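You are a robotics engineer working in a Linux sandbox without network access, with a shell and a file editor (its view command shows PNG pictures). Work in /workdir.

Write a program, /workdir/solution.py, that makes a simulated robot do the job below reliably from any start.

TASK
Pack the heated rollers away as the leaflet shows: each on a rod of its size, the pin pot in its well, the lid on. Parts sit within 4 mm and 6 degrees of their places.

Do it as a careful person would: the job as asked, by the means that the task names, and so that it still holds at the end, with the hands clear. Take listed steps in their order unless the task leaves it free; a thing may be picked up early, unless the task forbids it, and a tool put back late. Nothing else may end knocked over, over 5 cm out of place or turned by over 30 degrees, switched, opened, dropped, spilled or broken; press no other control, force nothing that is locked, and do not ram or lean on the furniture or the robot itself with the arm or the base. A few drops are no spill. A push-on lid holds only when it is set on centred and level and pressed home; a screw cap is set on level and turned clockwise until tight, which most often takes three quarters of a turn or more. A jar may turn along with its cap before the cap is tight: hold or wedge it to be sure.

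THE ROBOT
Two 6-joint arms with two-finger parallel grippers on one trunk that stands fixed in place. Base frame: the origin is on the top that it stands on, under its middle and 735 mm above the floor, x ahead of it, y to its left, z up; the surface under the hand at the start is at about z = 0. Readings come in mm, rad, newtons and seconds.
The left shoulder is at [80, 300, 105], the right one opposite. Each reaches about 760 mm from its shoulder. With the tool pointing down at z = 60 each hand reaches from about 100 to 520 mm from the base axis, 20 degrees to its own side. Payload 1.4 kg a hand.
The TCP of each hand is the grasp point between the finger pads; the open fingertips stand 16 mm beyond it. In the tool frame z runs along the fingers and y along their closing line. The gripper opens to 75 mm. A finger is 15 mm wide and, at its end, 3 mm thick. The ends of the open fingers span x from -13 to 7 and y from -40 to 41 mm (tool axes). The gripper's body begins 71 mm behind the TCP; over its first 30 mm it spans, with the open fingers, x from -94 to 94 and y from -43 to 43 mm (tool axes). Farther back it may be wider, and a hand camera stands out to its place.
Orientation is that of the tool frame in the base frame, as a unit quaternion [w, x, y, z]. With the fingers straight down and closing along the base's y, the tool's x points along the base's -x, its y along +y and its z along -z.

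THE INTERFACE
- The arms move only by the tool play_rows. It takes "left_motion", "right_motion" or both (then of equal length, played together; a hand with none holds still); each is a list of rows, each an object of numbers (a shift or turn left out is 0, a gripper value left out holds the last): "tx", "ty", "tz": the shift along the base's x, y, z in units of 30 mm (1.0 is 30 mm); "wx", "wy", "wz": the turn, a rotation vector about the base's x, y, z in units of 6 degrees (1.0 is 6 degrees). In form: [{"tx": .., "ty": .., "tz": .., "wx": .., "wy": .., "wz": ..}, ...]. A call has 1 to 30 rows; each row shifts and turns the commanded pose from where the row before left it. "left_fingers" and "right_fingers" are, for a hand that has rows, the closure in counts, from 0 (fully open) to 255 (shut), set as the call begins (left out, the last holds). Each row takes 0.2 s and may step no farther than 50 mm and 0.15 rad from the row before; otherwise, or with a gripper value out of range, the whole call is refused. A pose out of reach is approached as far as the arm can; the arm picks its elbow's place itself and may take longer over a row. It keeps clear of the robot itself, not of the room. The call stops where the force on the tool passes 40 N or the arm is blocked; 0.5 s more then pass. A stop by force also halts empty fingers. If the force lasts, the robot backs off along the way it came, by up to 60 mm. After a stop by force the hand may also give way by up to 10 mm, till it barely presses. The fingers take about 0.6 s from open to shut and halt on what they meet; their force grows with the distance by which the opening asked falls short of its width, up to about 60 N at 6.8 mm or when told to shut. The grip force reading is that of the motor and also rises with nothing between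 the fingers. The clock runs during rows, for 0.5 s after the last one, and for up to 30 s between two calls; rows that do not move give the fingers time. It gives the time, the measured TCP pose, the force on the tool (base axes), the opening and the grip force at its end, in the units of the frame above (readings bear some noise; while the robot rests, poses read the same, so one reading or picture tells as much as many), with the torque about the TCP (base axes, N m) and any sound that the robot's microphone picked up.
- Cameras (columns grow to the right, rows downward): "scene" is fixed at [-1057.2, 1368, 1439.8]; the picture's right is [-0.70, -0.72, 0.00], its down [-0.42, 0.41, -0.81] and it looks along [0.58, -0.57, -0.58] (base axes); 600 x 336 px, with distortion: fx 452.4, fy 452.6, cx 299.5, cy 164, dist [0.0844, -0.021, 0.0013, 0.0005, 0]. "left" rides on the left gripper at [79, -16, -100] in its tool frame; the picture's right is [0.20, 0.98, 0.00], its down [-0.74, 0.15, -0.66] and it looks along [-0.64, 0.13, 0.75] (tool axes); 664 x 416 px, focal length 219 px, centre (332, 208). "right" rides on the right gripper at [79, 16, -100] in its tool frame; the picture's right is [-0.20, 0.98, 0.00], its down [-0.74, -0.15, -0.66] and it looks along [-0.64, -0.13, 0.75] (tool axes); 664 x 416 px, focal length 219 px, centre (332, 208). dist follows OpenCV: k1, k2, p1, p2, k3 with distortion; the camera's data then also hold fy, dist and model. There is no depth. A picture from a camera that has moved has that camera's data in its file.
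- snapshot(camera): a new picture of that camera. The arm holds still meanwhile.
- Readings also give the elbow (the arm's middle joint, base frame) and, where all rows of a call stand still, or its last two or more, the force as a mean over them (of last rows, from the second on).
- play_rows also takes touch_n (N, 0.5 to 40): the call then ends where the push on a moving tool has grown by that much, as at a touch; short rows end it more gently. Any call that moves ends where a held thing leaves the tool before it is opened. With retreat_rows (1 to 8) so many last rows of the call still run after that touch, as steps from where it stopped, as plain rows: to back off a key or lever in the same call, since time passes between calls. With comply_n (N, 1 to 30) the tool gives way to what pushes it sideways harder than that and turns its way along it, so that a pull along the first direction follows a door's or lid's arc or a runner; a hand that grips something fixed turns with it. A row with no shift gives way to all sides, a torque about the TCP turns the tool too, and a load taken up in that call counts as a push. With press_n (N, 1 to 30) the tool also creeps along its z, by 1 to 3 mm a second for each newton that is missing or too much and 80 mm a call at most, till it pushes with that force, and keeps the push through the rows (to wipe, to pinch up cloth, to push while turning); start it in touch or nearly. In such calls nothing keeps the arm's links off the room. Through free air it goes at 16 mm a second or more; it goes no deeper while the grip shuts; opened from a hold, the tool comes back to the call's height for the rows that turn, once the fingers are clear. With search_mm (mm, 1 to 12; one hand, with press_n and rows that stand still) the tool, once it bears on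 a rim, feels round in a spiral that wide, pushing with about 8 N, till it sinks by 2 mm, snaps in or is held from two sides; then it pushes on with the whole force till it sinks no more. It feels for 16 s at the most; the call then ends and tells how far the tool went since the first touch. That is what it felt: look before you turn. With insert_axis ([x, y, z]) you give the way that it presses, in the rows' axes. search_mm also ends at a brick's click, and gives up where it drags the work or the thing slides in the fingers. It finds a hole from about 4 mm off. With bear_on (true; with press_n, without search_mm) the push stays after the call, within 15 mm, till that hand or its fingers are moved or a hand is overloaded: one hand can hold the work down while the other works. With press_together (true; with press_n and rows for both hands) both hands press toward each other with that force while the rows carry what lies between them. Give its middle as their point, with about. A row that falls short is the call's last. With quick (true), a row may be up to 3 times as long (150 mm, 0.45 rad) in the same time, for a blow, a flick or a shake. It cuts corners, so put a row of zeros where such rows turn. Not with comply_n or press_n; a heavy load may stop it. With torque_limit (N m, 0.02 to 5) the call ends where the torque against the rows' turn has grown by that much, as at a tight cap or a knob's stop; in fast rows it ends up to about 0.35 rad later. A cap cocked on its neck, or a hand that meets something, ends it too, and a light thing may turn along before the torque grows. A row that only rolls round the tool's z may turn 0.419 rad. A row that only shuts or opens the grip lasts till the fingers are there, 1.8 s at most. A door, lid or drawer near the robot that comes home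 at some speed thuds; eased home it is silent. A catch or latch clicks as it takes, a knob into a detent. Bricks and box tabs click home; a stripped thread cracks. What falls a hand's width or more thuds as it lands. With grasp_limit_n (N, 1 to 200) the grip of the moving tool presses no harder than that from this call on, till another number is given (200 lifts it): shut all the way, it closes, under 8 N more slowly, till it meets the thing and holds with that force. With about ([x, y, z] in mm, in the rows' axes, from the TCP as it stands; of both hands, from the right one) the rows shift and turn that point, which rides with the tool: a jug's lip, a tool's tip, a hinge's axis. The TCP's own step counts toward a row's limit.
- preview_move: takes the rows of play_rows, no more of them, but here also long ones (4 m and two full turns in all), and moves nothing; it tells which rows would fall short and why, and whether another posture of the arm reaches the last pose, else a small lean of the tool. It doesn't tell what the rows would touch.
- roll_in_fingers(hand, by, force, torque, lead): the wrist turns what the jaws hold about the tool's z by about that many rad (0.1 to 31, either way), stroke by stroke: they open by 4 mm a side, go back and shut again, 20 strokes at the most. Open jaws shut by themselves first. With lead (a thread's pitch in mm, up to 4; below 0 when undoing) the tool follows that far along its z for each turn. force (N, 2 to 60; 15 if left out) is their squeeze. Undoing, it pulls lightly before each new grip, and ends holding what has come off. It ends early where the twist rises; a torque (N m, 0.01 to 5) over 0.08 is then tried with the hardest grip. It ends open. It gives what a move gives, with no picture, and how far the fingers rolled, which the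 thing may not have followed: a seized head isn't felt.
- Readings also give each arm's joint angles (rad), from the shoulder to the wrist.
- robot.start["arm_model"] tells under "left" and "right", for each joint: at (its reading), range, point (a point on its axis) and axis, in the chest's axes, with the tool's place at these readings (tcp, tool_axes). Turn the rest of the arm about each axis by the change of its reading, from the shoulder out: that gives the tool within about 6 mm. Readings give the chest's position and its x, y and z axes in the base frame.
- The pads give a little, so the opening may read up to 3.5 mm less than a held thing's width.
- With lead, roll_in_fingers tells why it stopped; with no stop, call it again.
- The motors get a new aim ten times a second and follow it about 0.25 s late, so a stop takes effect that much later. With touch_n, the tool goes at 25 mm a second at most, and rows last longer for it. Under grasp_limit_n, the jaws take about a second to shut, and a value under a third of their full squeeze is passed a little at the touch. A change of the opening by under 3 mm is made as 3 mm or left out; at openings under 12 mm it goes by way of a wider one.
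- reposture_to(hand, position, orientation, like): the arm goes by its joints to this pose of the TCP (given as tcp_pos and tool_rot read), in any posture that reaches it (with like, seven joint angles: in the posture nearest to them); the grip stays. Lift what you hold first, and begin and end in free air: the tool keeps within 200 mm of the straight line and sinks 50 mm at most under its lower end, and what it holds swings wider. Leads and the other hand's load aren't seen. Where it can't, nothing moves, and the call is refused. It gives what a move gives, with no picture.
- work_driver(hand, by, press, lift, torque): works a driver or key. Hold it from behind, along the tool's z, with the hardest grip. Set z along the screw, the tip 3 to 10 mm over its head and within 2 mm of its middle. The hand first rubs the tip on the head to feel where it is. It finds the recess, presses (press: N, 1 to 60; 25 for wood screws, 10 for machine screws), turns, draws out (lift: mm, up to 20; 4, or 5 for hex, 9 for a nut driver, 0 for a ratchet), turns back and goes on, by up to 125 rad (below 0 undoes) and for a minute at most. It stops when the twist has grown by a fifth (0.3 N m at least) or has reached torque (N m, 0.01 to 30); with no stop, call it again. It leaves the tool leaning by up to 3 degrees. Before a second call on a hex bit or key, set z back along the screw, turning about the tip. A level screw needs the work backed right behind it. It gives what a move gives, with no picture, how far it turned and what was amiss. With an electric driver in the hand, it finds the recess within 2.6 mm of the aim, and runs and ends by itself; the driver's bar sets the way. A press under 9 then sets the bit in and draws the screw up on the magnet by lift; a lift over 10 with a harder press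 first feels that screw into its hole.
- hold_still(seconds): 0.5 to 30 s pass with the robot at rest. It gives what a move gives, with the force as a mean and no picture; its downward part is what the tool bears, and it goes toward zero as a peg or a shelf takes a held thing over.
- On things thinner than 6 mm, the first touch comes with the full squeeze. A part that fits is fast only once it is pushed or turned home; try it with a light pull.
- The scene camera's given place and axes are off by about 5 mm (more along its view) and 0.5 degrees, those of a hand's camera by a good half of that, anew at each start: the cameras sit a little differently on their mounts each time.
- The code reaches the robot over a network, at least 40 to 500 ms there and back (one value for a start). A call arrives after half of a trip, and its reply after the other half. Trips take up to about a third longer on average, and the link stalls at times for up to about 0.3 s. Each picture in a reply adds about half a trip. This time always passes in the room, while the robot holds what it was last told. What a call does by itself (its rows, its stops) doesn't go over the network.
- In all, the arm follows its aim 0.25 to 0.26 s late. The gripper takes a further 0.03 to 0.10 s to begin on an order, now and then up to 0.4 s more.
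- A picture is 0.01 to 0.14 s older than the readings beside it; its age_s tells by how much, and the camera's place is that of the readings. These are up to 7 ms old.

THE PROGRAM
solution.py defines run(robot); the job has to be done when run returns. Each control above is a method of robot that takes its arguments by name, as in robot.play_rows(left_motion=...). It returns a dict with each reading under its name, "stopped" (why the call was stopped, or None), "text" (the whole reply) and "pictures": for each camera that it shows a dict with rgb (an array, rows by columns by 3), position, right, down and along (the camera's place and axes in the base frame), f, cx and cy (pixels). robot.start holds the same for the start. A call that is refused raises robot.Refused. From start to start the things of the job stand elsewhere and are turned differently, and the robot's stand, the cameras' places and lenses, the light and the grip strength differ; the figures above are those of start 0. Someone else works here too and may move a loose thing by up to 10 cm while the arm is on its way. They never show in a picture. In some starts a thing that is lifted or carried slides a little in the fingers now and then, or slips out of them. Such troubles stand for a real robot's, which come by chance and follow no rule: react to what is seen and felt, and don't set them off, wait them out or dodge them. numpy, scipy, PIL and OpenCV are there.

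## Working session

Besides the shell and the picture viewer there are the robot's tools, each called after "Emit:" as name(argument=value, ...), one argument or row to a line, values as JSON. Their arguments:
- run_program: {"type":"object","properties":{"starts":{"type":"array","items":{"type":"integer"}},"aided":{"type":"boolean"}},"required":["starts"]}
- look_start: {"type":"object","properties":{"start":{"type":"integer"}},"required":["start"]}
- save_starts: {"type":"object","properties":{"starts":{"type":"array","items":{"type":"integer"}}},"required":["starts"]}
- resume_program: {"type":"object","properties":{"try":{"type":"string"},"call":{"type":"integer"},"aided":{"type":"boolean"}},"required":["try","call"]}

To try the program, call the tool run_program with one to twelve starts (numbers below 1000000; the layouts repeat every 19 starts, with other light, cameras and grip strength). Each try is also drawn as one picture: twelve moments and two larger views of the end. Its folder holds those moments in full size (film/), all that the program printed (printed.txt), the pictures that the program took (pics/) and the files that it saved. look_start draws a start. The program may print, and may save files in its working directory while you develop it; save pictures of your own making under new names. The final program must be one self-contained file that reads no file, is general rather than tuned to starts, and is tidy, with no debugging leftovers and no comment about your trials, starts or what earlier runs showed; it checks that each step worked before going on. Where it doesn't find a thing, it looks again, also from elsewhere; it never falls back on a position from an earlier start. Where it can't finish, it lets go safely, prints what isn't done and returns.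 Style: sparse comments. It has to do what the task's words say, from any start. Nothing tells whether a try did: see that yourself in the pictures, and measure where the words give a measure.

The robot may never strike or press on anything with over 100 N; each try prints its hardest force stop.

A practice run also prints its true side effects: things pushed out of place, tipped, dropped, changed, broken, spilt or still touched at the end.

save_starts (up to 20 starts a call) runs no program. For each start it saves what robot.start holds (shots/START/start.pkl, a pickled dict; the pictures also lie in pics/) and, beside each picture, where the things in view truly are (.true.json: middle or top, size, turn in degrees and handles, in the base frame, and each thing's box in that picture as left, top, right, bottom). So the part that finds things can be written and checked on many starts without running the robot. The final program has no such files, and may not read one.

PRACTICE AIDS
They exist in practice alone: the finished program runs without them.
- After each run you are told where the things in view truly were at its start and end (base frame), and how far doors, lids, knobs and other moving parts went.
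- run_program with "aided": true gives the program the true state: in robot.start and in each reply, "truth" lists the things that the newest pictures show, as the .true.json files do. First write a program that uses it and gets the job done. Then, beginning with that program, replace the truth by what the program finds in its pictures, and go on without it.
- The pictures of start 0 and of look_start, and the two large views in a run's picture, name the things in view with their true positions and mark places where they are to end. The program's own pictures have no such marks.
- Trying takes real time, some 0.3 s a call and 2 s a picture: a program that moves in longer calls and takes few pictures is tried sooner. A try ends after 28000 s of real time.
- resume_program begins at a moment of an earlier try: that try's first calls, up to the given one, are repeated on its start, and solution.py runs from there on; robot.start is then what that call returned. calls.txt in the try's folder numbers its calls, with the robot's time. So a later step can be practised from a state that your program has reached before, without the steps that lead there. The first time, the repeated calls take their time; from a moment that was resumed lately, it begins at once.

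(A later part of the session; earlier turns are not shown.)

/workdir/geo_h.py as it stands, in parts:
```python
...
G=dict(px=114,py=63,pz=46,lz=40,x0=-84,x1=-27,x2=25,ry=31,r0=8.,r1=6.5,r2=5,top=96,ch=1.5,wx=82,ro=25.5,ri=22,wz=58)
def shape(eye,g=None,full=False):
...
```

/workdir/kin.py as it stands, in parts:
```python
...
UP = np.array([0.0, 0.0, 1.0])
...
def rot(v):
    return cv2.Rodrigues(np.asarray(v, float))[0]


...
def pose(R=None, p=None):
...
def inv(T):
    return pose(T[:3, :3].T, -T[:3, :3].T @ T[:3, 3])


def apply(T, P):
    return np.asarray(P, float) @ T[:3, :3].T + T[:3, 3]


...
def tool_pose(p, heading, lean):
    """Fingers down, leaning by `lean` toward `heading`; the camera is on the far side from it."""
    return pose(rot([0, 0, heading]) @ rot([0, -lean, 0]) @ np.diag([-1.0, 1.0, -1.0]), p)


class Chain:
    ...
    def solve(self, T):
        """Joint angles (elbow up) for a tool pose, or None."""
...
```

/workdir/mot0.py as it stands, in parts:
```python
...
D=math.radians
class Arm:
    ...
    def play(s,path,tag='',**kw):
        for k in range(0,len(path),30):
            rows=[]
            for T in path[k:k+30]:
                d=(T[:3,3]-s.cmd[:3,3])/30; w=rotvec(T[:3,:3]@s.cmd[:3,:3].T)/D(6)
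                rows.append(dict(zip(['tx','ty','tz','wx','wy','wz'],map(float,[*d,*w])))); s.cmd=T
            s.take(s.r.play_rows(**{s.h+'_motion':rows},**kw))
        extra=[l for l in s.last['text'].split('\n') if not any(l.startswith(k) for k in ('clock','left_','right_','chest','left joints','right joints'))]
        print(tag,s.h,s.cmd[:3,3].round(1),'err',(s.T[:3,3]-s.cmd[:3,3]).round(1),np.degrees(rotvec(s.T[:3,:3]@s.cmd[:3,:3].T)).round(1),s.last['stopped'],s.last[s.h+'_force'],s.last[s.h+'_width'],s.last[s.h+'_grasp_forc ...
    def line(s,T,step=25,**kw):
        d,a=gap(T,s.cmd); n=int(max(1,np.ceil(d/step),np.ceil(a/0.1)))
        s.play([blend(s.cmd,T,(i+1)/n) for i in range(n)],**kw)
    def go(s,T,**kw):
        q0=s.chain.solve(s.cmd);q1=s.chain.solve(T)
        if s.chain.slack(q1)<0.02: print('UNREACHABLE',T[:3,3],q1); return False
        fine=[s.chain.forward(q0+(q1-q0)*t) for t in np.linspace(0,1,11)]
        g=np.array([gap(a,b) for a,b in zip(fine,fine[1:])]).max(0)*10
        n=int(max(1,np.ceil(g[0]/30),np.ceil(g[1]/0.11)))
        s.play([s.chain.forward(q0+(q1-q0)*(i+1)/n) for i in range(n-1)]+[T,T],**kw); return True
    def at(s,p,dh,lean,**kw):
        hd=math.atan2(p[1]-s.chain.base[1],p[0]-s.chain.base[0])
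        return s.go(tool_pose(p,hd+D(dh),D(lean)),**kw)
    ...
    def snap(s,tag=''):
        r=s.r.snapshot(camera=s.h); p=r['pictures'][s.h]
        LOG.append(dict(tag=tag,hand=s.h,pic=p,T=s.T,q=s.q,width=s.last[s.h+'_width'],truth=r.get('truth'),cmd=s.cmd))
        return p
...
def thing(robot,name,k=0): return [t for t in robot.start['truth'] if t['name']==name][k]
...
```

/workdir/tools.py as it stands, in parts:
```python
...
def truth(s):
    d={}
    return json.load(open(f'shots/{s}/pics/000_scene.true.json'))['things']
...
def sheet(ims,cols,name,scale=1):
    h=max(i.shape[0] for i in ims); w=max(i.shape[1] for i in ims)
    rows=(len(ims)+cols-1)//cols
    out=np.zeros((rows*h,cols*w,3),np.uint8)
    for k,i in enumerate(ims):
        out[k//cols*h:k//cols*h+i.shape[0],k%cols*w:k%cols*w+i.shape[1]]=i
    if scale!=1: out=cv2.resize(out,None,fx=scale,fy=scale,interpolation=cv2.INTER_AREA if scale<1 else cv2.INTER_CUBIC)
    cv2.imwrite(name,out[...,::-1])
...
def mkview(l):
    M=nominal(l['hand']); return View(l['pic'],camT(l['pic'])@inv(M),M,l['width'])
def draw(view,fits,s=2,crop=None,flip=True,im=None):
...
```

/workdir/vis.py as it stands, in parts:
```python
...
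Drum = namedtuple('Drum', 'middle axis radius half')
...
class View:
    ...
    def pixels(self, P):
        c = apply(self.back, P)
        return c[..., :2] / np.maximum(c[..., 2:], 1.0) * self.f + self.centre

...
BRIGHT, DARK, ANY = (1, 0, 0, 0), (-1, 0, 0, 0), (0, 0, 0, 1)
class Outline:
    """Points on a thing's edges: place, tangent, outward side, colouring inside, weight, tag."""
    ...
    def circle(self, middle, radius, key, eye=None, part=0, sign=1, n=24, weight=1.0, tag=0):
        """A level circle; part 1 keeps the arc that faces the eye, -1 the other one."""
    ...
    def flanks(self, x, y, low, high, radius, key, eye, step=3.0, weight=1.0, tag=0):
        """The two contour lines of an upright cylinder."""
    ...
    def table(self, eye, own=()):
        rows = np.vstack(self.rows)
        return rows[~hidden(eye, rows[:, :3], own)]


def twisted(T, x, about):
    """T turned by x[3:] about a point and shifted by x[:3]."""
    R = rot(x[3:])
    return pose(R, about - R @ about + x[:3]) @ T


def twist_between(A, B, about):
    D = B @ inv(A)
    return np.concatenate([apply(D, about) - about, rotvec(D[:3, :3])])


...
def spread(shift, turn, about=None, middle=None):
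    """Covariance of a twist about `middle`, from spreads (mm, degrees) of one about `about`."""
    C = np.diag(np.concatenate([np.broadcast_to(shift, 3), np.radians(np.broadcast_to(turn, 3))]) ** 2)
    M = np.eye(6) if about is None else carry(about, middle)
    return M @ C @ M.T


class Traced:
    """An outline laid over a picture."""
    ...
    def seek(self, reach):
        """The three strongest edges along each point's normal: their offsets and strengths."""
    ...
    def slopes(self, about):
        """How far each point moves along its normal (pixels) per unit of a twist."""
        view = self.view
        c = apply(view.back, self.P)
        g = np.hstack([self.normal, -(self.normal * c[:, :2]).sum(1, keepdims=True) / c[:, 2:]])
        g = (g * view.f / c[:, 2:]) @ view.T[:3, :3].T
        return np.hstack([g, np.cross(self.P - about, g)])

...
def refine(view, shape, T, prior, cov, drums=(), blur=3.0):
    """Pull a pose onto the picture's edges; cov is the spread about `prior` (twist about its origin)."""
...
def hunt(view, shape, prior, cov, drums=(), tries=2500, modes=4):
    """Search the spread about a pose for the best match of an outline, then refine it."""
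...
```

View /workdir/v/a.png

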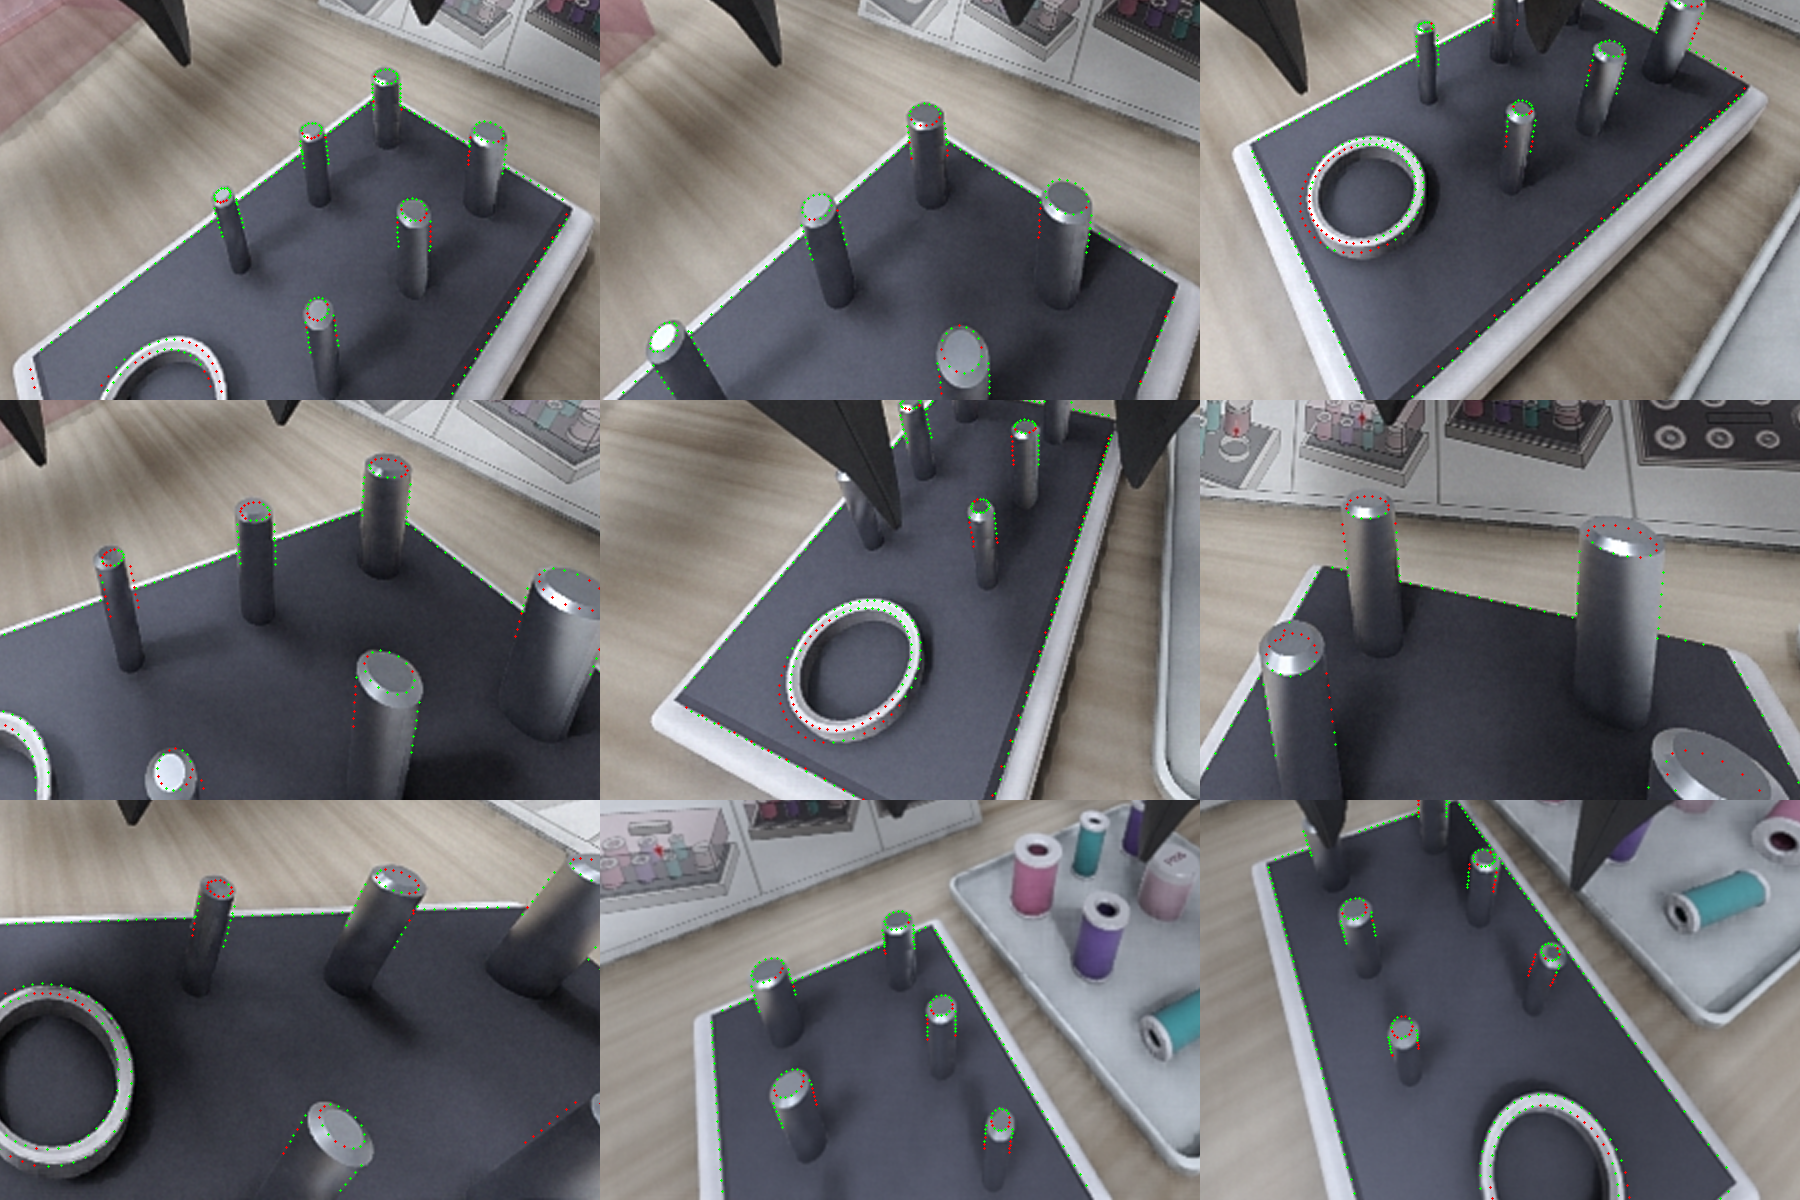

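```bash
cd /workdir; cat > ba.py <<'E'
from tools import *
def bundle(items,shape,G,free,iters=12,verbose=True):
    """items: list of [view,T,prior,cov,drums]"""
    for it in range(iters):
        sig=max(0.7,2.5*0.8**it)
        n=len(free);A=np.eye(n)*0.02;b=np.zeros(n);keep=[]
        for item in items:
            v,T,prior,cov,drums=item
            eye=apply(inv(T),v.eye)
            full=shape(eye,G,True);vis=shape(eye,G)
            tr=Traced(v,lambda e:vis,T,drums); tr.seek(int(2.5*sig+1))
            idx=[np.argmin(np.abs(full[:,:3]-p).sum(1)) for p in tr.local]
            about=prior[:3,3];J=tr.slopes(about);K=[]
            for k in free:
                g=dict(G);g[k]+=1e-4
                f2=shape(eye,g,True)
                if len(f2)!=len(full): g[k]-=2e-4;f2=shape(eye,g,True);d=(full-f2)[idx,:3]/1e-4
                else: d=(f2-full)[idx,:3]/1e-4
                K.append((J[:,:3]*(d@T[:3,:3].T)).sum(1))
            K=np.array(K).T
            p=tr.strength*np.exp(-.5*(tr.offset/sig)**2);tot=p.sum(1)+1e-9
            w=tr.weight*tot/(tot+.15);r=(p*tr.offset).sum(1)/tot
            S=np.linalg.inv(cov);away=twist_between(prior,T,about)
            Hpp=(J.T*w)@J+S;Hpg=(J.T*w)@K;bp=J.T@(w*r)-S@away
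            Hi=np.linalg.inv(Hpp)
            A+=(K.T*w)@K-Hpg.T@Hi@Hpg;b+=K.T@(w*r)-Hpg.T@Hi@bp
            keep.append((Hi,Hpg,bp,np.sqrt((w*r*r).sum()/w.sum())))
        d=np.linalg.solve(A,b)
        for k,x in zip(free,d): G[k]+=x
        for item,(Hi,Hpg,bp,_) in zip(items,keep): item[1]=twisted(item[1],Hi@(bp-Hpg@d),item[2][:3,3])
    if verbose: print({k:round(float(x),2) for k,x in G.items()},'rms',np.mean([k[3] for k in keep]).round(3))
E
python3 - <<'E'
from geo_h import *
from ba import *
L=pickle.load(open('runs/004_start4/log.pkl','rb'))
H=pose(rot([0,0,np.radians(176)]),[296,73,0])
G['wx']=80
views=[mkview(l) for l in L if l['tag']=='heater' or l['tag']=='gripper']
for rep in range(3):
    items=[]
    for v in views:
        C=spread(6,3,v.tool[:3,3],H[:3,3]);f=hunt(v,shape,H,C)
        if f.score>.5: items.append([v,f.T,H,C,()])
    bundle(items,shape,G,[k for k in G if k not in('px','top')],20)
    print(len(items),[round(refine(v,shape,T,p,C,(),1).score,2) for v,T,p,C,_ in items])
sheet([draw(v,[refine(v,shape,T,p,C,(),1)],2,(600,400)) for v,T,p,C,_ in items[2:8]],3,'v/a.png')
E
```

```text
{'px': 114.0, 'py': 63.42, 'pz': 43.94, 'lz': 37.73, 'x0': -81.75, 'x1': -25.21, 'x2': 26.45, 'ry': 30.87, 'r0': 7.81, 'r1': 6.37, 'r2': 4.82, 'top': 96.0, 'ch': -0.17, 'wx': 80.27, 'ro': 24.61, 'ri': 20.23, 'wz': 57.17} rms 0.369
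18 [np.float64(0.81), np.float64(0.82), np.float64(0.82), np.float64(0.85), np.float64(0.79), np.float64(0.8), np.float64(0.84), np.float64(0.83), np.float64(0.84), np.float64(0.83), np.float64(0.84), np.float64(0.85), np.float64(0.81), np.float64(0.86), np.float64(0.83), np.float64(0.66), np.float64(0.67), np.float64(0.82)]
{'px': 114.0, 'py': 63.43, 'pz': 43.88, 'lz': 37.79, 'x0': -81.7, 'x1': -25.18, 'x2': 26.47, 'ry': 30.86, 'r0': 7.81, 'r1': 6.37, 'r2': 4.82, 'top': 96.0, 'ch': -0.17, 'wx': 80.28, 'ro': 24.59, 'ri': 20.24, 'wz': 57.22} rms 0.368
18 [np.float64(0.81), np.float64(0.82), np.float64(0.82), np.float64(0.85), np.float64(0.79), np.float64(0.8), np.float64(0.84), np.float64(0.83), np.float64(0.84), np.float64(0.83), np.float64(0.84), np.float64(0.85), np.float64(0.81), np.float64(0.86), np.float64(0.84), np.float64(0.66), np.float64(0.67), np.float64(0.82)]
{'px': 114.0, 'py': 63.43, 'pz': 43.88, 'lz': 37.79, 'x0': -81.69, 'x1': -25.18, 'x2': 26.47, 'ry': 30.86, 'r0': 7.81, 'r1': 6.37, 'r2': 4.82, 'top': 96.0, 'ch': -0.17, 'wx': 80.28, 'ro': 24.59, 'ri': 20.24, 'wz': 57.22} rms 0.367
18 [np.float64(0.81), np.float64(0.82), np.float64(0.82), np.float64(0.85), np.float64(0.79), np.float64(0.8), np.float64(0.84), np.float64(0.83), np.float64(0.84), np.float64(0.83), np.float64(0.84), np.float64(0.85), np.float64(0.81), np.float64(0.86), np.float64(0.84), np.float64(0.66), np.float64(0.67), np.float64(0.82)]
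```

```bash
cd /workdir; df -h . | tail -1; sed -i "s/pic=p,T=s.T/pic={k:v for k,v in p.items() if k!='rgb'},T=s.T/" mot0.py
cat >> tools.py <<'E'
import glob,os
def load(run):
    run=run if os.path.isdir(run) else glob.glob(f'runs/{run}_*')[0]
    L=pickle.load(open(run+'/log.pkl','rb'))
    files=sorted([f for f in glob.glob(run+'/pics/*.png') if not os.path.basename(f).startswith('000')],key=lambda f:int(os.path.basename(f).split('_')[0]))
    for l,f in zip(L,files):
        if 'rgb' not in l['pic']: l['pic']['rgb']=cv2.imread(f)[...,::-1].copy()
        l['start']=int(run.split('start')[-1])
    return L
def true_pose(s,name,k=0):
    t=[t for t in truth(s%19) if t['name']==name][k]
    R=rot([0,0,np.radians(t['yaw'])])
    if t['tilt']>45: R=R@rot([np.pi/2,0,0])
    c=list(t['centre'])
    if 'hair' not in name: c[2]=0
    return pose(R,c)
E
cat > exp.py <<'E'
def polar(a,hd,r,z,lean):
    return a.go(tool_pose([a.chain.base[0]+r*math.cos(D(hd)),a.chain.base[1]+r*math.sin(D(hd)),z],D(hd),D(lean)))
def main(robot):
    L=Arm(robot,'left');R=Arm(robot,'right')
    h=np.array(thing(robot,'roller heater')['centre']);l=np.array(thing(robot,'roller heater lid')['centre'])
    L.line(tool_pose([380,297,195],0,D(20)));R.line(tool_pose([380,-297,195],0,D(20)))
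    for hd,r,z,lean in [(25,230,195,12),(-35,230,195,12),(-35,330,215,20)]:
        if polar(L,hd,r,z,lean): L.snap('survey')
    if L.at([h[0],h[1],165],0,15): L.snap('heater')
    if L.at([h[0]+20,h[1]-20,160],-35,25): L.snap('heater')
    L.at([330,300,200],0,25)
    if L.at([l[0],l[1],170],0,12): L.snap('lid')
    if L.at([l[0],l[1],155],35,20): L.snap('lid')
    polar(L,25,230,200,20)
    for hd,r,z,lean in [(20,230,195,12),(20,330,200,18),(55,330,215,20)]:
        if polar(R,hd,r,z,lean): R.snap('survey')
    if R.at([h[0]-50,h[1]-70,170],0,30): R.snap('heater')
    polar(R,20,300,200,20)
    for n,k,lean in [('large hair roller',0,20),('hair pin pot',0,20),('small hair roller',1,-5)]:
        c=thing(robot,n,k)['centre']
        if R.at([c[0],c[1],115],0,lean): R.snap('tray')
E
cat kin.py mot0.py exp.py | sed 's/^        print(tag,s.h/        if extra or s.last["stopped"]: print(tag,s.h/' > solution.py
```

```text
/dev/vda        252G  1.5G   80G   2% /
```

Emit:
run_program(
  starts=[0,1,2,3,5,7,9,10,11,13,16,17],
  aided=true,
)

```text
start 0: the program ran to its end; ended at 39 s after 33 calls; force stops 0; side effects: none; picture: runs/005_start0/film.png
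truly, at the start (base frame, mm): roller heater middle [342.0, 173.0, 48.0], turned -99.0 degrees; large hair roller middle [399.0, -100.0, 35.0], turned -91.0 degrees; large hair roller middle [265.0, -222.0, 22.0], turned -169.0 degrees; medium hair roller middle [395.0, -236.0, 35.0], turned -91.0 degrees; medium hair roller middle [325.0, -99.0, 35.0], turned -91.0 degrees; small hair roller middle [402.0, -168.0, 35.0], turned -91.0 degrees; small hair roller middle [254.0, -114.0, 17.0], turned -11.0 degrees; hair pin pot middle [333.0, -195.0, 31.0], turned -91.0 degrees; roller heater lid middle [365.0, 472.0, 53.0], turned -45.0 degrees; roller tray middle [328.0, -165.0, 8.0], turned -91.0 degrees; roller leaflet middle [582.0, 61.0, 133.0], turned -88.0 degrees
truly, at the end (base frame, mm): roller heater middle [342.0, 173.0, 48.0], turned -99.0 degrees; large hair roller middle [399.0, -100.0, 35.0], turned -91.0 degrees; large hair roller middle [265.0, -222.0, 22.0], turned -169.0 degrees; medium hair roller middle [395.0, -236.0, 35.0], turned -91.0 degrees; medium hair roller middle [325.0, -99.0, 35.0], turned -91.0 degrees; small hair roller middle [402.0, -168.0, 35.0], turned -91.0 degrees; small hair roller middle [254.0, -114.0, 17.0], turned -11.0 degrees; hair pin pot middle [333.0, -195.0, 31.0], turned -91.0 degrees; roller heater lid middle [390.0, 549.0, 53.0], turned -46.0 degrees; roller tray middle [328.0, -165.0, 8.0], turned -91.0 degrees; roller leaflet middle [582.0, 61.0, 133.0], turned -88.0 degrees

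start 1: the program ran to its end; ended at 45 s after 33 calls; force stops 0; side effects: none; picture: runs/005_start1/film.png
truly, at the start (base frame, mm): roller heater middle [306.0, 139.0, 48.0], turned 171.0 degrees; large hair roller middle [401.0, -93.0, 35.0], turned -85.0 degrees; large hair roller middle [281.0, -228.0, 22.0], turned -163.0 degrees; medium hair roller middle [412.0, -228.0, 35.0], turned -85.0 degrees; medium hair roller middle [327.0, -99.0, 35.0], turned -85.0 degrees; small hair roller middle [411.0, -160.0, 35.0], turned -85.0 degrees; small hair roller middle [259.0, -122.0, 17.0], turned -5.0 degrees; hair pin pot middle [346.0, -194.0, 31.0], turned -85.0 degrees; roller heater lid middle [257.0, 466.0, 53.0], turned 57.0 degrees; roller tray middle [337.0, -165.0, 8.0], turned -85.0 degrees; roller leaflet middle [577.0, 198.0, 133.0], turned -93.0 degrees
truly, at the end (base frame, mm): roller heater middle [306.0, 139.0, 48.0], turned 171.0 degrees; large hair roller middle [401.0, -93.0, 35.0], turned -85.0 degrees; large hair roller middle [281.0, -228.0, 22.0], turned -163.0 degrees; medium hair roller middle [412.0, -228.0, 35.0], turned -85.0 degrees; medium hair roller middle [327.0, -99.0, 35.0], turned -85.0 degrees; small hair roller middle [411.0, -160.0, 35.0], turned -85.0 degrees; small hair roller middle [259.0, -122.0, 17.0], turned -5.0 degrees; hair pin pot middle [346.0, -194.0, 31.0], turned -85.0 degrees; roller heater lid middle [257.0, 466.0, 53.0], turned 57.0 degrees; roller tray middle [337.0, -165.0, 8.0], turned -85.0 degrees; roller leaflet middle [577.0, 198.0, 133.0], turned -93.0 degrees

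start 2: the program ran to its end; ended at 41 s after 33 calls; force stops 0; side effects: none; picture: runs/005_start2/film.png
truly, at the start (base frame, mm): roller heater middle [350.0, 156.0, 48.0], turned 173.0 degrees; large hair roller middle [408.0, -44.0, 35.0], turned -90.0 degrees; large hair roller middle [276.0, -168.0, 22.0], turned -168.0 degrees; medium hair roller middle [406.0, -180.0, 35.0], turned -90.0 degrees; medium hair roller middle [334.0, -44.0, 35.0], turned -90.0 degrees; small hair roller middle [412.0, -112.0, 35.0], turned -90.0 degrees; small hair roller middle [264.0, -60.0, 17.0], turned -10.0 degrees; hair pin pot middle [344.0, -140.0, 31.0], turned -90.0 degrees; roller heater lid middle [333.0, 452.0, 53.0], turned 27.0 degrees; roller leaflet middle [608.0, 263.0, 133.0], turned -93.0 degrees; roller tray middle [338.0, -110.0, 8.0], turned -90.0 degrees; pink pyjama shorts middle [522.0, -709.0, 34.0], its own corners (two of the hem, then the upper outer ends) [[476.0, -699.0, 1.0], [485.0, -828.0, 1.0], [589.0, -827.0, 6.0], [615.0, -679.0, 2.0]], the middle of its top edge [542.0, -785.0, 1.0], 18% lying open
truly, at the end (base frame, mm): roller heater middle [350.0, 156.0, 48.0], turned 173.0 degrees; large hair roller middle [408.0, -44.0, 35.0], turned -90.0 degrees; large hair roller middle [276.0, -168.0, 22.0], turned -168.0 degrees; medium hair roller middle [406.0, -180.0, 35.0], turned -90.0 degrees; medium hair roller middle [334.0, -44.0, 35.0], turned -90.0 degrees; small hair roller middle [412.0, -112.0, 35.0], turned -90.0 degrees; small hair roller middle [264.0, -60.0, 17.0], turned -10.0 degrees; hair pin pot middle [344.0, -140.0, 31.0], turned -90.0 degrees; roller heater lid middle [333.0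, 452.0, 53.0], turned 27.0 degrees; roller tray middle [338.0, -110.0, 8.0], turned -90.0 degrees; roller leaflet middle [608.0, 263.0, 133.0], turned -93.0 degrees

start 3: the program ran to its end; ended at 41 s after 33 calls; force stops 0; side effects: none; picture: runs/005_start3/film.png
truly, at the start (base frame, mm): roller heater middle [276.0, 131.0, 48.0], turned 58.0 degrees; large hair roller middle [358.0, -94.0, 35.0], turned -90.0 degrees; large hair roller middle [226.0, -218.0, 22.0], turned -168.0 degrees; medium hair roller middle [356.0, -230.0, 35.0], turned -90.0 degrees; medium hair roller middle [284.0, -94.0, 35.0], turned -90.0 degrees; small hair roller middle [362.0, -162.0, 35.0], turned -90.0 degrees; small hair roller middle [214.0, -110.0, 17.0], turned -10.0 degrees; hair pin pot middle [294.0, -190.0, 31.0], turned -90.0 degrees; roller heater lid middle [276.0, 436.0, 53.0], turned 63.0 degrees; roller leaflet middle [560.0, 214.0, 133.0], turned -85.0 degrees; roller tray middle [288.0, -160.0, 8.0], turned -90.0 degrees
truly, at the end (base frame, mm): roller heater middle [199.0, 170.0, 48.0], turned 57.0 degrees; large hair roller middle [358.0, -94.0, 35.0], turned -90.0 degrees; large hair roller middle [226.0, -218.0, 22.0], turned -168.0 degrees; medium hair roller middle [356.0, -230.0, 35.0], turned -90.0 degrees; medium hair roller middle [284.0, -94.0, 35.0], turned -90.0 degrees; small hair roller middle [362.0, -162.0, 35.0], turned -90.0 degrees; small hair roller middle [214.0, -110.0, 17.0], turned -10.0 degrees; hair pin pot middle [294.0, -190.0, 31.0], turned -90.0 degrees; roller heater lid middle [276.0, 436.0, 53.0], turned 63.0 degrees; roller tray middle [288.0, -160.0, 8.0], turned -90.0 degrees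; roller leaflet middle [560.0, 214.0, 133.0], turned -85.0 degrees

start 5: the program ran to its end; ended at 48 s after 33 calls; force stops 0; side effects: none; picture: runs/005_start5/film.png
truly, at the start (base frame, mm): roller heater middle [362.0, 173.0, 48.0], turned 58.0 degrees; large hair roller middle [410.0, -98.0, 35.0], turned -90.0 degrees; large hair roller middle [277.0, -221.0, 22.0], turned -168.0 degrees; medium hair roller middle [407.0, -234.0, 35.0], turned -90.0 degrees; medium hair roller middle [336.0, -97.0, 35.0], turned -90.0 degrees; small hair roller middle [413.0, -166.0, 35.0], turned -90.0 degrees; small hair roller middle [266.0, -113.0, 17.0], turned -10.0 degrees; hair pin pot middle [345.0, -193.0, 31.0], turned -90.0 degrees; roller heater lid middle [218.0, 462.0, 53.0], turned -5.0 degrees; roller tray middle [339.0, -163.0, 8.0], turned -90.0 degrees; roller leaflet middle [622.0, 152.0, 133.0], turned -89.0 degrees
truly, at the end (base frame, mm): roller heater middle [362.0, 173.0, 48.0], turned 58.0 degrees; large hair roller middle [410.0, -98.0, 35.0], turned -90.0 degrees; large hair roller middle [277.0, -221.0, 22.0], turned -168.0 degrees; medium hair roller middle [407.0, -234.0, 35.0], turned -90.0 degrees; medium hair roller middle [336.0, -97.0, 35.0], turned -90.0 degrees; small hair roller middle [413.0, -166.0, 35.0], turned -90.0 degrees; small hair roller middle [266.0, -113.0, 17.0], turned -10.0 degrees; hair pin pot middle [345.0, -193.0, 31.0], turned -90.0 degrees; roller heater lid middle [218.0, 462.0, 53.0], turned -5.0 degrees; roller tray middle [339.0, -163.0, 8.0], turned -90.0 degrees; roller leaflet middle [622.0, 152.0, 133.0], turned -89.0 degrees

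start 7: the program ran to its end; ended at 46 s after 33 calls; force stops 0; side effects: none; picture: runs/005_start7/film.png
truly, at the start (base frame, mm): roller heater middle [351.0, 30.0, 48.0], turned -95.0 degrees; large hair roller middle [408.0, -194.0, 35.0], turned -90.0 degrees; large hair roller middle [276.0, -318.0, 22.0], turned -168.0 degrees; medium hair roller middle [406.0, -330.0, 35.0], turned -90.0 degrees; medium hair roller middle [334.0, -194.0, 35.0], turned -90.0 degrees; small hair roller middle [412.0, -262.0, 35.0], turned -90.0 degrees; small hair roller middle [264.0, -210.0, 17.0], turned -10.0 degrees; hair pin pot middle [344.0, -290.0, 31.0], turned -90.0 degrees; roller heater lid middle [237.0, 330.0, 53.0], turned -103.0 degrees; roller tray middle [338.0, -260.0, 8.0], turned -90.0 degrees; roller leaflet middle [622.0, 64.0, 133.0], turned -88.0 degrees
truly, at the end (base frame, mm): roller heater middle [351.0, 30.0, 48.0], turned -95.0 degrees; large hair roller middle [408.0, -194.0, 35.0], turned -90.0 degrees; large hair roller middle [276.0, -318.0, 22.0], turned -168.0 degrees; medium hair roller middle [406.0, -330.0, 35.0], turned -90.0 degrees; medium hair roller middle [334.0, -194.0, 35.0], turned -90.0 degrees; small hair roller middle [412.0, -262.0, 35.0], turned -90.0 degrees; small hair roller middle [264.0, -210.0, 17.0], turned -10.0 degrees; hair pin pot middle [344.0, -290.0, 31.0], turned -90.0 degrees; roller heater lid middle [237.0, 330.0, 53.0], turned -103.0 degrees; roller tray middle [338.0, -260.0, 8.0], turned -90.0 degrees; roller leaflet middle [622.0, 64.0, 133.0], turned -88.0 degrees

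start 9: the program ran to its end; ended at 40 s after 33 calls; force stops 0; side effects: none; picture: runs/005_start9/film.png
truly, at the start (base frame, mm): roller heater middle [252.0, 5.0, 48.0], turned -4.0 degrees; large hair roller middle [399.0, -176.0, 35.0], turned -84.0 degrees; large hair roller middle [281.0, -314.0, 22.0], turned -162.0 degrees; medium hair roller middle [412.0, -312.0, 35.0], turned -84.0 degrees; medium hair roller middle [325.0, -185.0, 35.0], turned -84.0 degrees; small hair roller middle [410.0, -244.0, 35.0], turned -84.0 degrees; small hair roller middle [257.0, -208.0, 17.0], turned -4.0 degrees; hair pin pot middle [346.0, -279.0, 31.0], turned -84.0 degrees; roller heater lid middle [361.0, 382.0, 53.0], turned 74.0 degrees; roller tray middle [337.0, -250.0, 8.0], turned -84.0 degrees; roller leaflet middle [607.0, -95.0, 133.0], turned -94.0 degrees
truly, at the end (base frame, mm): roller heater middle [252.0, 5.0, 48.0], turned -4.0 degrees; large hair roller middle [399.0, -176.0, 35.0], turned -84.0 degrees; large hair roller middle [281.0, -314.0, 22.0], turned -162.0 degrees; medium hair roller middle [412.0, -312.0, 35.0], turned -84.0 degrees; medium hair roller middle [325.0, -185.0, 35.0], turned -84.0 degrees; small hair roller middle [410.0, -244.0, 35.0], turned -84.0 degrees; small hair roller middle [257.0, -208.0, 17.0], turned -4.0 degrees; hair pin pot middle [346.0, -279.0, 31.0], turned -84.0 degrees; roller heater lid middle [361.0, 382.0, 53.0], turned 74.0 degrees; roller tray middle [337.0, -250.0, 8.0], turned -84.0 degrees; roller leaflet middle [607.0, -95.0, 133.0], turned -94.0 degrees

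start 10: the program ran to its end; ended at 40 s after 33 calls; force stops 0; side effects: none; picture: runs/005_start10/film.png
truly, at the start (base frame, mm): roller heater middle [284.0, 171.0, 48.0], turned -175.0 degrees; large hair roller middle [351.0, -93.0, 35.0], turned -88.0 degrees; large hair roller middle [222.0, -221.0, 22.0], turned -166.0 degrees; medium hair roller middle [352.0, -229.0, 35.0], turned -88.0 degrees; medium hair roller middle [277.0, -95.0, 35.0], turned -88.0 degrees; small hair roller middle [357.0, -161.0, 35.0], turned -88.0 degrees; small hair roller middle [207.0, -113.0, 17.0], turned -8.0 degrees; hair pin pot middle [289.0, -191.0, 31.0], turned -88.0 degrees; roller heater lid middle [256.0, 418.0, 53.0], turned 49.0 degrees; roller leaflet middle [545.0, 169.0, 133.0], turned -95.0 degrees; roller tray middle [283.0, -161.0, 8.0], turned -88.0 degrees
truly, at the end (base frame, mm): roller heater middle [284.0, 171.0, 48.0], turned -175.0 degrees; large hair roller middle [351.0, -93.0, 35.0], turned -88.0 degrees; large hair roller middle [222.0, -221.0, 22.0], turned -166.0 degrees; medium hair roller middle [352.0, -229.0, 35.0], turned -88.0 degrees; medium hair roller middle [277.0, -95.0, 35.0], turned -88.0 degrees; small hair roller middle [357.0, -161.0, 35.0], turned -88.0 degrees; small hair roller middle [207.0, -113.0, 17.0], turned -8.0 degrees; hair pin pot middle [289.0, -191.0, 31.0], turned -88.0 degrees; roller heater lid middle [256.0, 418.0, 53.0], turned 49.0 degrees; roller tray middle [283.0, -161.0, 8.0], turned -88.0 degrees; roller leaflet middle [545.0, 169.0, 133.0], turned -95.0 degrees

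start 11: the program ran to its end; ended at 40 s after 33 calls; force stops 0; side effects: none; picture: runs/005_start11/film.png
truly, at the start (base frame, mm): roller heater middle [243.0, 25.0, 48.0], turned 29.0 degrees; large hair roller middle [408.0, -194.0, 35.0], turned -90.0 degrees; large hair roller middle [276.0, -318.0, 22.0], turned -168.0 degrees; medium hair roller middle [406.0, -330.0, 35.0], turned -90.0 degrees; medium hair roller middle [334.0, -194.0, 35.0], turned -90.0 degrees; small hair roller middle [412.0, -262.0, 35.0], turned -90.0 degrees; small hair roller middle [264.0, -210.0, 17.0], turned -10.0 degrees; hair pin pot middle [344.0, -290.0, 31.0], turned -90.0 degrees; roller heater lid middle [313.0, 348.0, 53.0], turned 178.0 degrees; roller tray middle [338.0, -260.0, 8.0], turned -90.0 degrees; roller leaflet middle [605.0, -8.0, 133.0], turned -85.0 degrees
truly, at the end (base frame, mm): roller heater middle [243.0, 25.0, 48.0], turned 29.0 degrees; large hair roller middle [408.0, -194.0, 35.0], turned -90.0 degrees; large hair roller middle [276.0, -318.0, 22.0], turned -168.0 degrees; medium hair roller middle [406.0, -330.0, 35.0], turned -90.0 degrees; medium hair roller middle [334.0, -194.0, 35.0], turned -90.0 degrees; small hair roller middle [412.0, -262.0, 35.0], turned -90.0 degrees; small hair roller middle [264.0, -210.0, 17.0], turned -10.0 degrees; hair pin pot middle [344.0, -290.0, 31.0], turned -90.0 degrees; roller heater lid middle [313.0, 348.0, 53.0], turned 178.0 degrees; roller tray middle [338.0, -260.0, 8.0], turned -90.0 degrees; roller leaflet middle [605.0, -8.0, 133.0], turned -85.0 degrees

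start 13: the program ran to its end; ended at 49 s after 33 calls; force stops 0; side effects: none; picture: runs/005_start13/film.png
truly, at the start (base frame, mm): roller heater middle [365.0, -18.0, 48.0], turned 18.0 degrees; large hair roller middle [407.0, -250.0, 35.0], turned -91.0 degrees; large hair roller middle [274.0, -372.0, 22.0], turned -169.0 degrees; medium hair roller middle [404.0, -386.0, 35.0], turned -91.0 degrees; medium hair roller middle [333.0, -249.0, 35.0], turned -91.0 degrees; small hair roller middle [411.0, -318.0, 35.0], turned -91.0 degrees; small hair roller middle [263.0, -264.0, 17.0], turned -11.0 degrees; hair pin pot middle [342.0, -345.0, 31.0], turned -91.0 degrees; roller heater lid middle [271.0, 287.0, 53.0], turned -124.0 degrees; roller tray middle [337.0, -315.0, 8.0], turned -91.0 degrees; roller leaflet middle [623.0, -30.0, 133.0], turned -90.0 degrees
truly, at the end (base frame, mm): roller heater middle [365.0, -18.0, 48.0], turned 18.0 degrees; large hair roller middle [407.0, -250.0, 35.0], turned -91.0 degrees; large hair roller middle [274.0, -372.0, 22.0], turned -169.0 degrees; medium hair roller middle [333.0, -249.0, 35.0], turned -91.0 degrees; small hair roller middle [411.0, -318.0, 35.0], turned -91.0 degrees; small hair roller middle [263.0, -264.0, 17.0], turned -11.0 degrees; hair pin pot middle [342.0, -345.0, 31.0], turned -91.0 degrees; roller heater lid middle [271.0, 287.0, 53.0], turned -124.0 degrees; roller tray middle [337.0, -315.0, 8.0], turned -91.0 degrees; roller leaflet middle [623.0, -30.0, 133.0], turned -90.0 degrees

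start 16: the program ran to its end; ended at 41 s after 31 calls; force stops 0; side effects: none; picture: runs/005_start16/film.png
truly, at the start (base frame, mm): roller heater middle [359.0, 236.0, 48.0], turned 151.0 degrees; large hair roller middle [398.0, 0.0, 35.0], turned -91.0 degrees; large hair roller middle [264.0, -122.0, 22.0], turned -169.0 degrees; medium hair roller middle [394.0, -136.0, 35.0], turned -91.0 degrees; medium hair roller middle [324.0, 1.0, 35.0], turned -91.0 degrees; small hair roller middle [401.0, -68.0, 35.0], turned -91.0 degrees; small hair roller middle [254.0, -14.0, 17.0], turned -11.0 degrees; hair pin pot middle [333.0, -95.0, 31.0], turned -91.0 degrees; roller heater lid middle [216.0, 554.0, 53.0], turned 139.0 degrees; roller leaflet middle [628.0, 184.0, 133.0], turned -91.0 degrees; roller tray middle [327.0, -65.0, 8.0], turned -91.0 degrees; pink pyjama shorts middle [522.0, -659.0, 34.0], its own corners (two of the hem, then the upper outer ends) [[476.0, -649.0, 1.0], [485.0, -778.0, 1.0], [589.0, -777.0, 6.0], [615.0, -629.0, 2.0]], the middle of its top edge [542.0, -735.0, 1.0], 18% lying open; folded shorts middle [136.0, -648.0, 8.0], turned -91.0 degrees; folded shorts middle [144.0, -645.0, 24.0], turned -89.0 degrees
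truly, at the end (base frame, mm): roller heater middle [359.0, 236.0, 48.0], turned 151.0 degrees; large hair roller middle [398.0, 0.0, 35.0], turned -91.0 degrees; large hair roller middle [264.0, -122.0, 22.0], turned -169.0 degrees; medium hair roller middle [394.0, -136.0, 35.0], turned -91.0 degrees; medium hair roller middle [324.0, 1.0, 35.0], turned -91.0 degrees; small hair roller middle [401.0, -68.0, 35.0], turned -91.0 degrees; small hair roller middle [254.0, -14.0, 17.0], turned -11.0 degrees; hair pin pot middle [333.0, -95.0, 31.0], turned -91.0 degrees; roller heater lid middle [216.0, 554.0, 53.0], turned 139.0 degrees; roller tray middle [327.0, -65.0, 8.0], turned -91.0 degrees; roller leaflet middle [628.0, 184.0, 133.0], turned -91.0 degrees
UNREACHABLE [309. 166. 170.] None

start 17: the program ran to its end; ended at 42 s after 33 calls; force stops 0; side effects: none; picture: runs/005_start17/film.png
truly, at the start (base frame, mm): roller heater middle [249.0, 24.0, 48.0], turned -65.0 degrees; large hair roller middle [408.0, -194.0, 35.0], turned -90.0 degrees; large hair roller middle [276.0, -318.0, 22.0], turned -168.0 degrees; medium hair roller middle [406.0, -330.0, 35.0], turned -90.0 degrees; medium hair roller middle [334.0, -194.0, 35.0], turned -90.0 degrees; small hair roller middle [412.0, -262.0, 35.0], turned -90.0 degrees; small hair roller middle [264.0, -210.0, 17.0], turned -10.0 degrees; hair pin pot middle [344.0, -290.0, 31.0], turned -90.0 degrees; roller heater lid middle [258.0, 359.0, 53.0], turned 118.0 degrees; roller tray middle [338.0, -260.0, 8.0], turned -90.0 degrees; roller leaflet middle [615.0, 46.0, 133.0], turned -92.0 degrees
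truly, at the end (base frame, mm): roller heater middle [249.0, 24.0, 48.0], turned -65.0 degrees; large hair roller middle [408.0, -194.0, 35.0], turned -90.0 degrees; large hair roller middle [276.0, -318.0, 22.0], turned -168.0 degrees; medium hair roller middle [406.0, -330.0, 35.0], turned -90.0 degrees; medium hair roller middle [334.0, -194.0, 35.0], turned -90.0 degrees; small hair roller middle [412.0, -262.0, 35.0], turned -90.0 degrees; small hair roller middle [264.0, -210.0, 17.0], turned -10.0 degrees; hair pin pot middle [344.0, -290.0, 31.0], turned -90.0 degrees; roller heater lid middle [258.0, 359.0, 53.0], turned 118.0 degrees; roller tray middle [338.0, -260.0, 8.0], turned -90.0 degrees; roller leaflet middle [615.0, 46.0, 133.0], turned -92.0 degrees
```

```bash
cd /workdir; cat > geo_r.py <<'E'
from tools import *
from ba import *
KEY={'large':(0,.95,-.15,0),'medium':(0,.6,-.8,0),'small':(0,-.95,-.2,0)}
def mk(size):
    R={'large':19,'medium':16,'small':13}[size]
    G=dict(R=R,Rb=R-1.5,h=31,hf=27.5,bore=R/2,ch=R/2+2)
    key=KEY[size]; kw=(-.5,)+key[1:]
    def shape(eye,g=None,full=False):
        g=G if g is None else g
        o=Outline()
        o.flanks(0,0,-25,25,g['Rb'],key,eye,2.5)
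        for s in (1,-1):
            ax=np.array([0,0,s*1.])
            beyond=eye[2]*s>28
            n=len(o.rows)
            o.circle(ax*g['hf'],g['R'] if beyond else g['Rb'],kw,eye,1,n=40,tag=1)
            o.rows[-1][:,6:9]=ax
            if eye[2]*s>36:
                o.circle(ax*g['h'],g['R'],ANY,eye,-1,n=40,tag=2)
                o.circle(ax*g['h'],g['bore'],DARK,n=24,tag=3)
            else:
                o.circle(ax*g['h'],g['R'],ANY,eye,1,n=40,tag=2)
        if full: return np.vstack(o.rows)
        return o.table(eye,[Drum(np.zeros(3),UP,G['Rb']-.4,28)])
    return G,shape
if __name__=='__main__':
    logs=load('004')
    for r in sorted(glob.glob('runs/005_*')): logs+=load(r)
    logs=[l for l in logs if l['tag']=='tray']
    ims=[]
    for size in KEY:
        G,shape=mk(size);items=[];labs=[]
        for l in logs:
            v=mkview(l)
            for k in (0,1):
                T=true_pose(l['start'],size+' hair roller',k)
                if np.linalg.norm(T[:3,3]-v.eye)>210: continue
                C=spread(6,2.5,v.tool[:3,3],T[:3,3])+spread(1,1)
                f=hunt(v,shape,T,C)
                if f.score>.5 and f.traced.share>.9:
                    items.append([v,f.T,T,C,()]); u=v.pixels(f.T[:3,3]).astype(int); labs.append(v.smooth[u[1],u[0]])
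        bundle(items,shape,G,['Rb','hf','bore'],15);bundle(items,shape,G,['Rb','hf','bore','R'],15)
        labs=np.array(labs);print(size,len(items),labs.min(0),np.median(labs,0),labs.max(0))
        items.sort(key=lambda i:np.linalg.norm(i[1][:3,3]-i[0].eye))
        ims+=[draw(v,[refine(v,shape,T,p,C,(),1)],3,(360,330)) for v,T,p,C,_ in items[:10:2]]
    sheet(ims,5,'v/a.png')
E
python3 geo_r.py
```

```text
{'R': 19.0, 'Rb': 18.19, 'h': 31.0, 'hf': 31.03, 'bore': 7.95, 'ch': 11.5} rms 0.479
{'R': 19.28, 'Rb': 18.36, 'h': 31.0, 'hf': 31.21, 'bore': 8.04, 'ch': 11.5} rms 0.476
large 15 [31.957792 21.851913 -8.966192] [40.59581  24.313498 -2.941062] [54.655186 30.737375  4.166498]
{'R': 16.0, 'Rb': 14.75, 'h': 31.0, 'hf': 30.63, 'bore': 6.46, 'ch': 10.0} rms 0.496
{'R': 16.14, 'Rb': 14.85, 'h': 31.0, 'hf': 30.81, 'bore': 6.5, 'ch': 10.0} rms 0.505
medium 13 [ 21.599056     0.65871596 -28.622177  ] [ 28.355202  16.046997 -22.930414] [84.68149   20.30466   -5.0434375]
{'R': 13.0, 'Rb': 11.75, 'h': 31.0, 'hf': 31.58, 'bore': 4.95, 'ch': 8.5} rms 0.48
{'R': 12.91, 'Rb': 11.71, 'h': 31.0, 'hf': 31.53, 'bore': 4.92, 'ch': 8.5} rms 0.477
small 14 [ 32.498657 -22.434246 -12.05107 ] [ 40.607883  -15.670552   -5.9736824] [ 62.829876  -11.28532    -0.6796446]
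```

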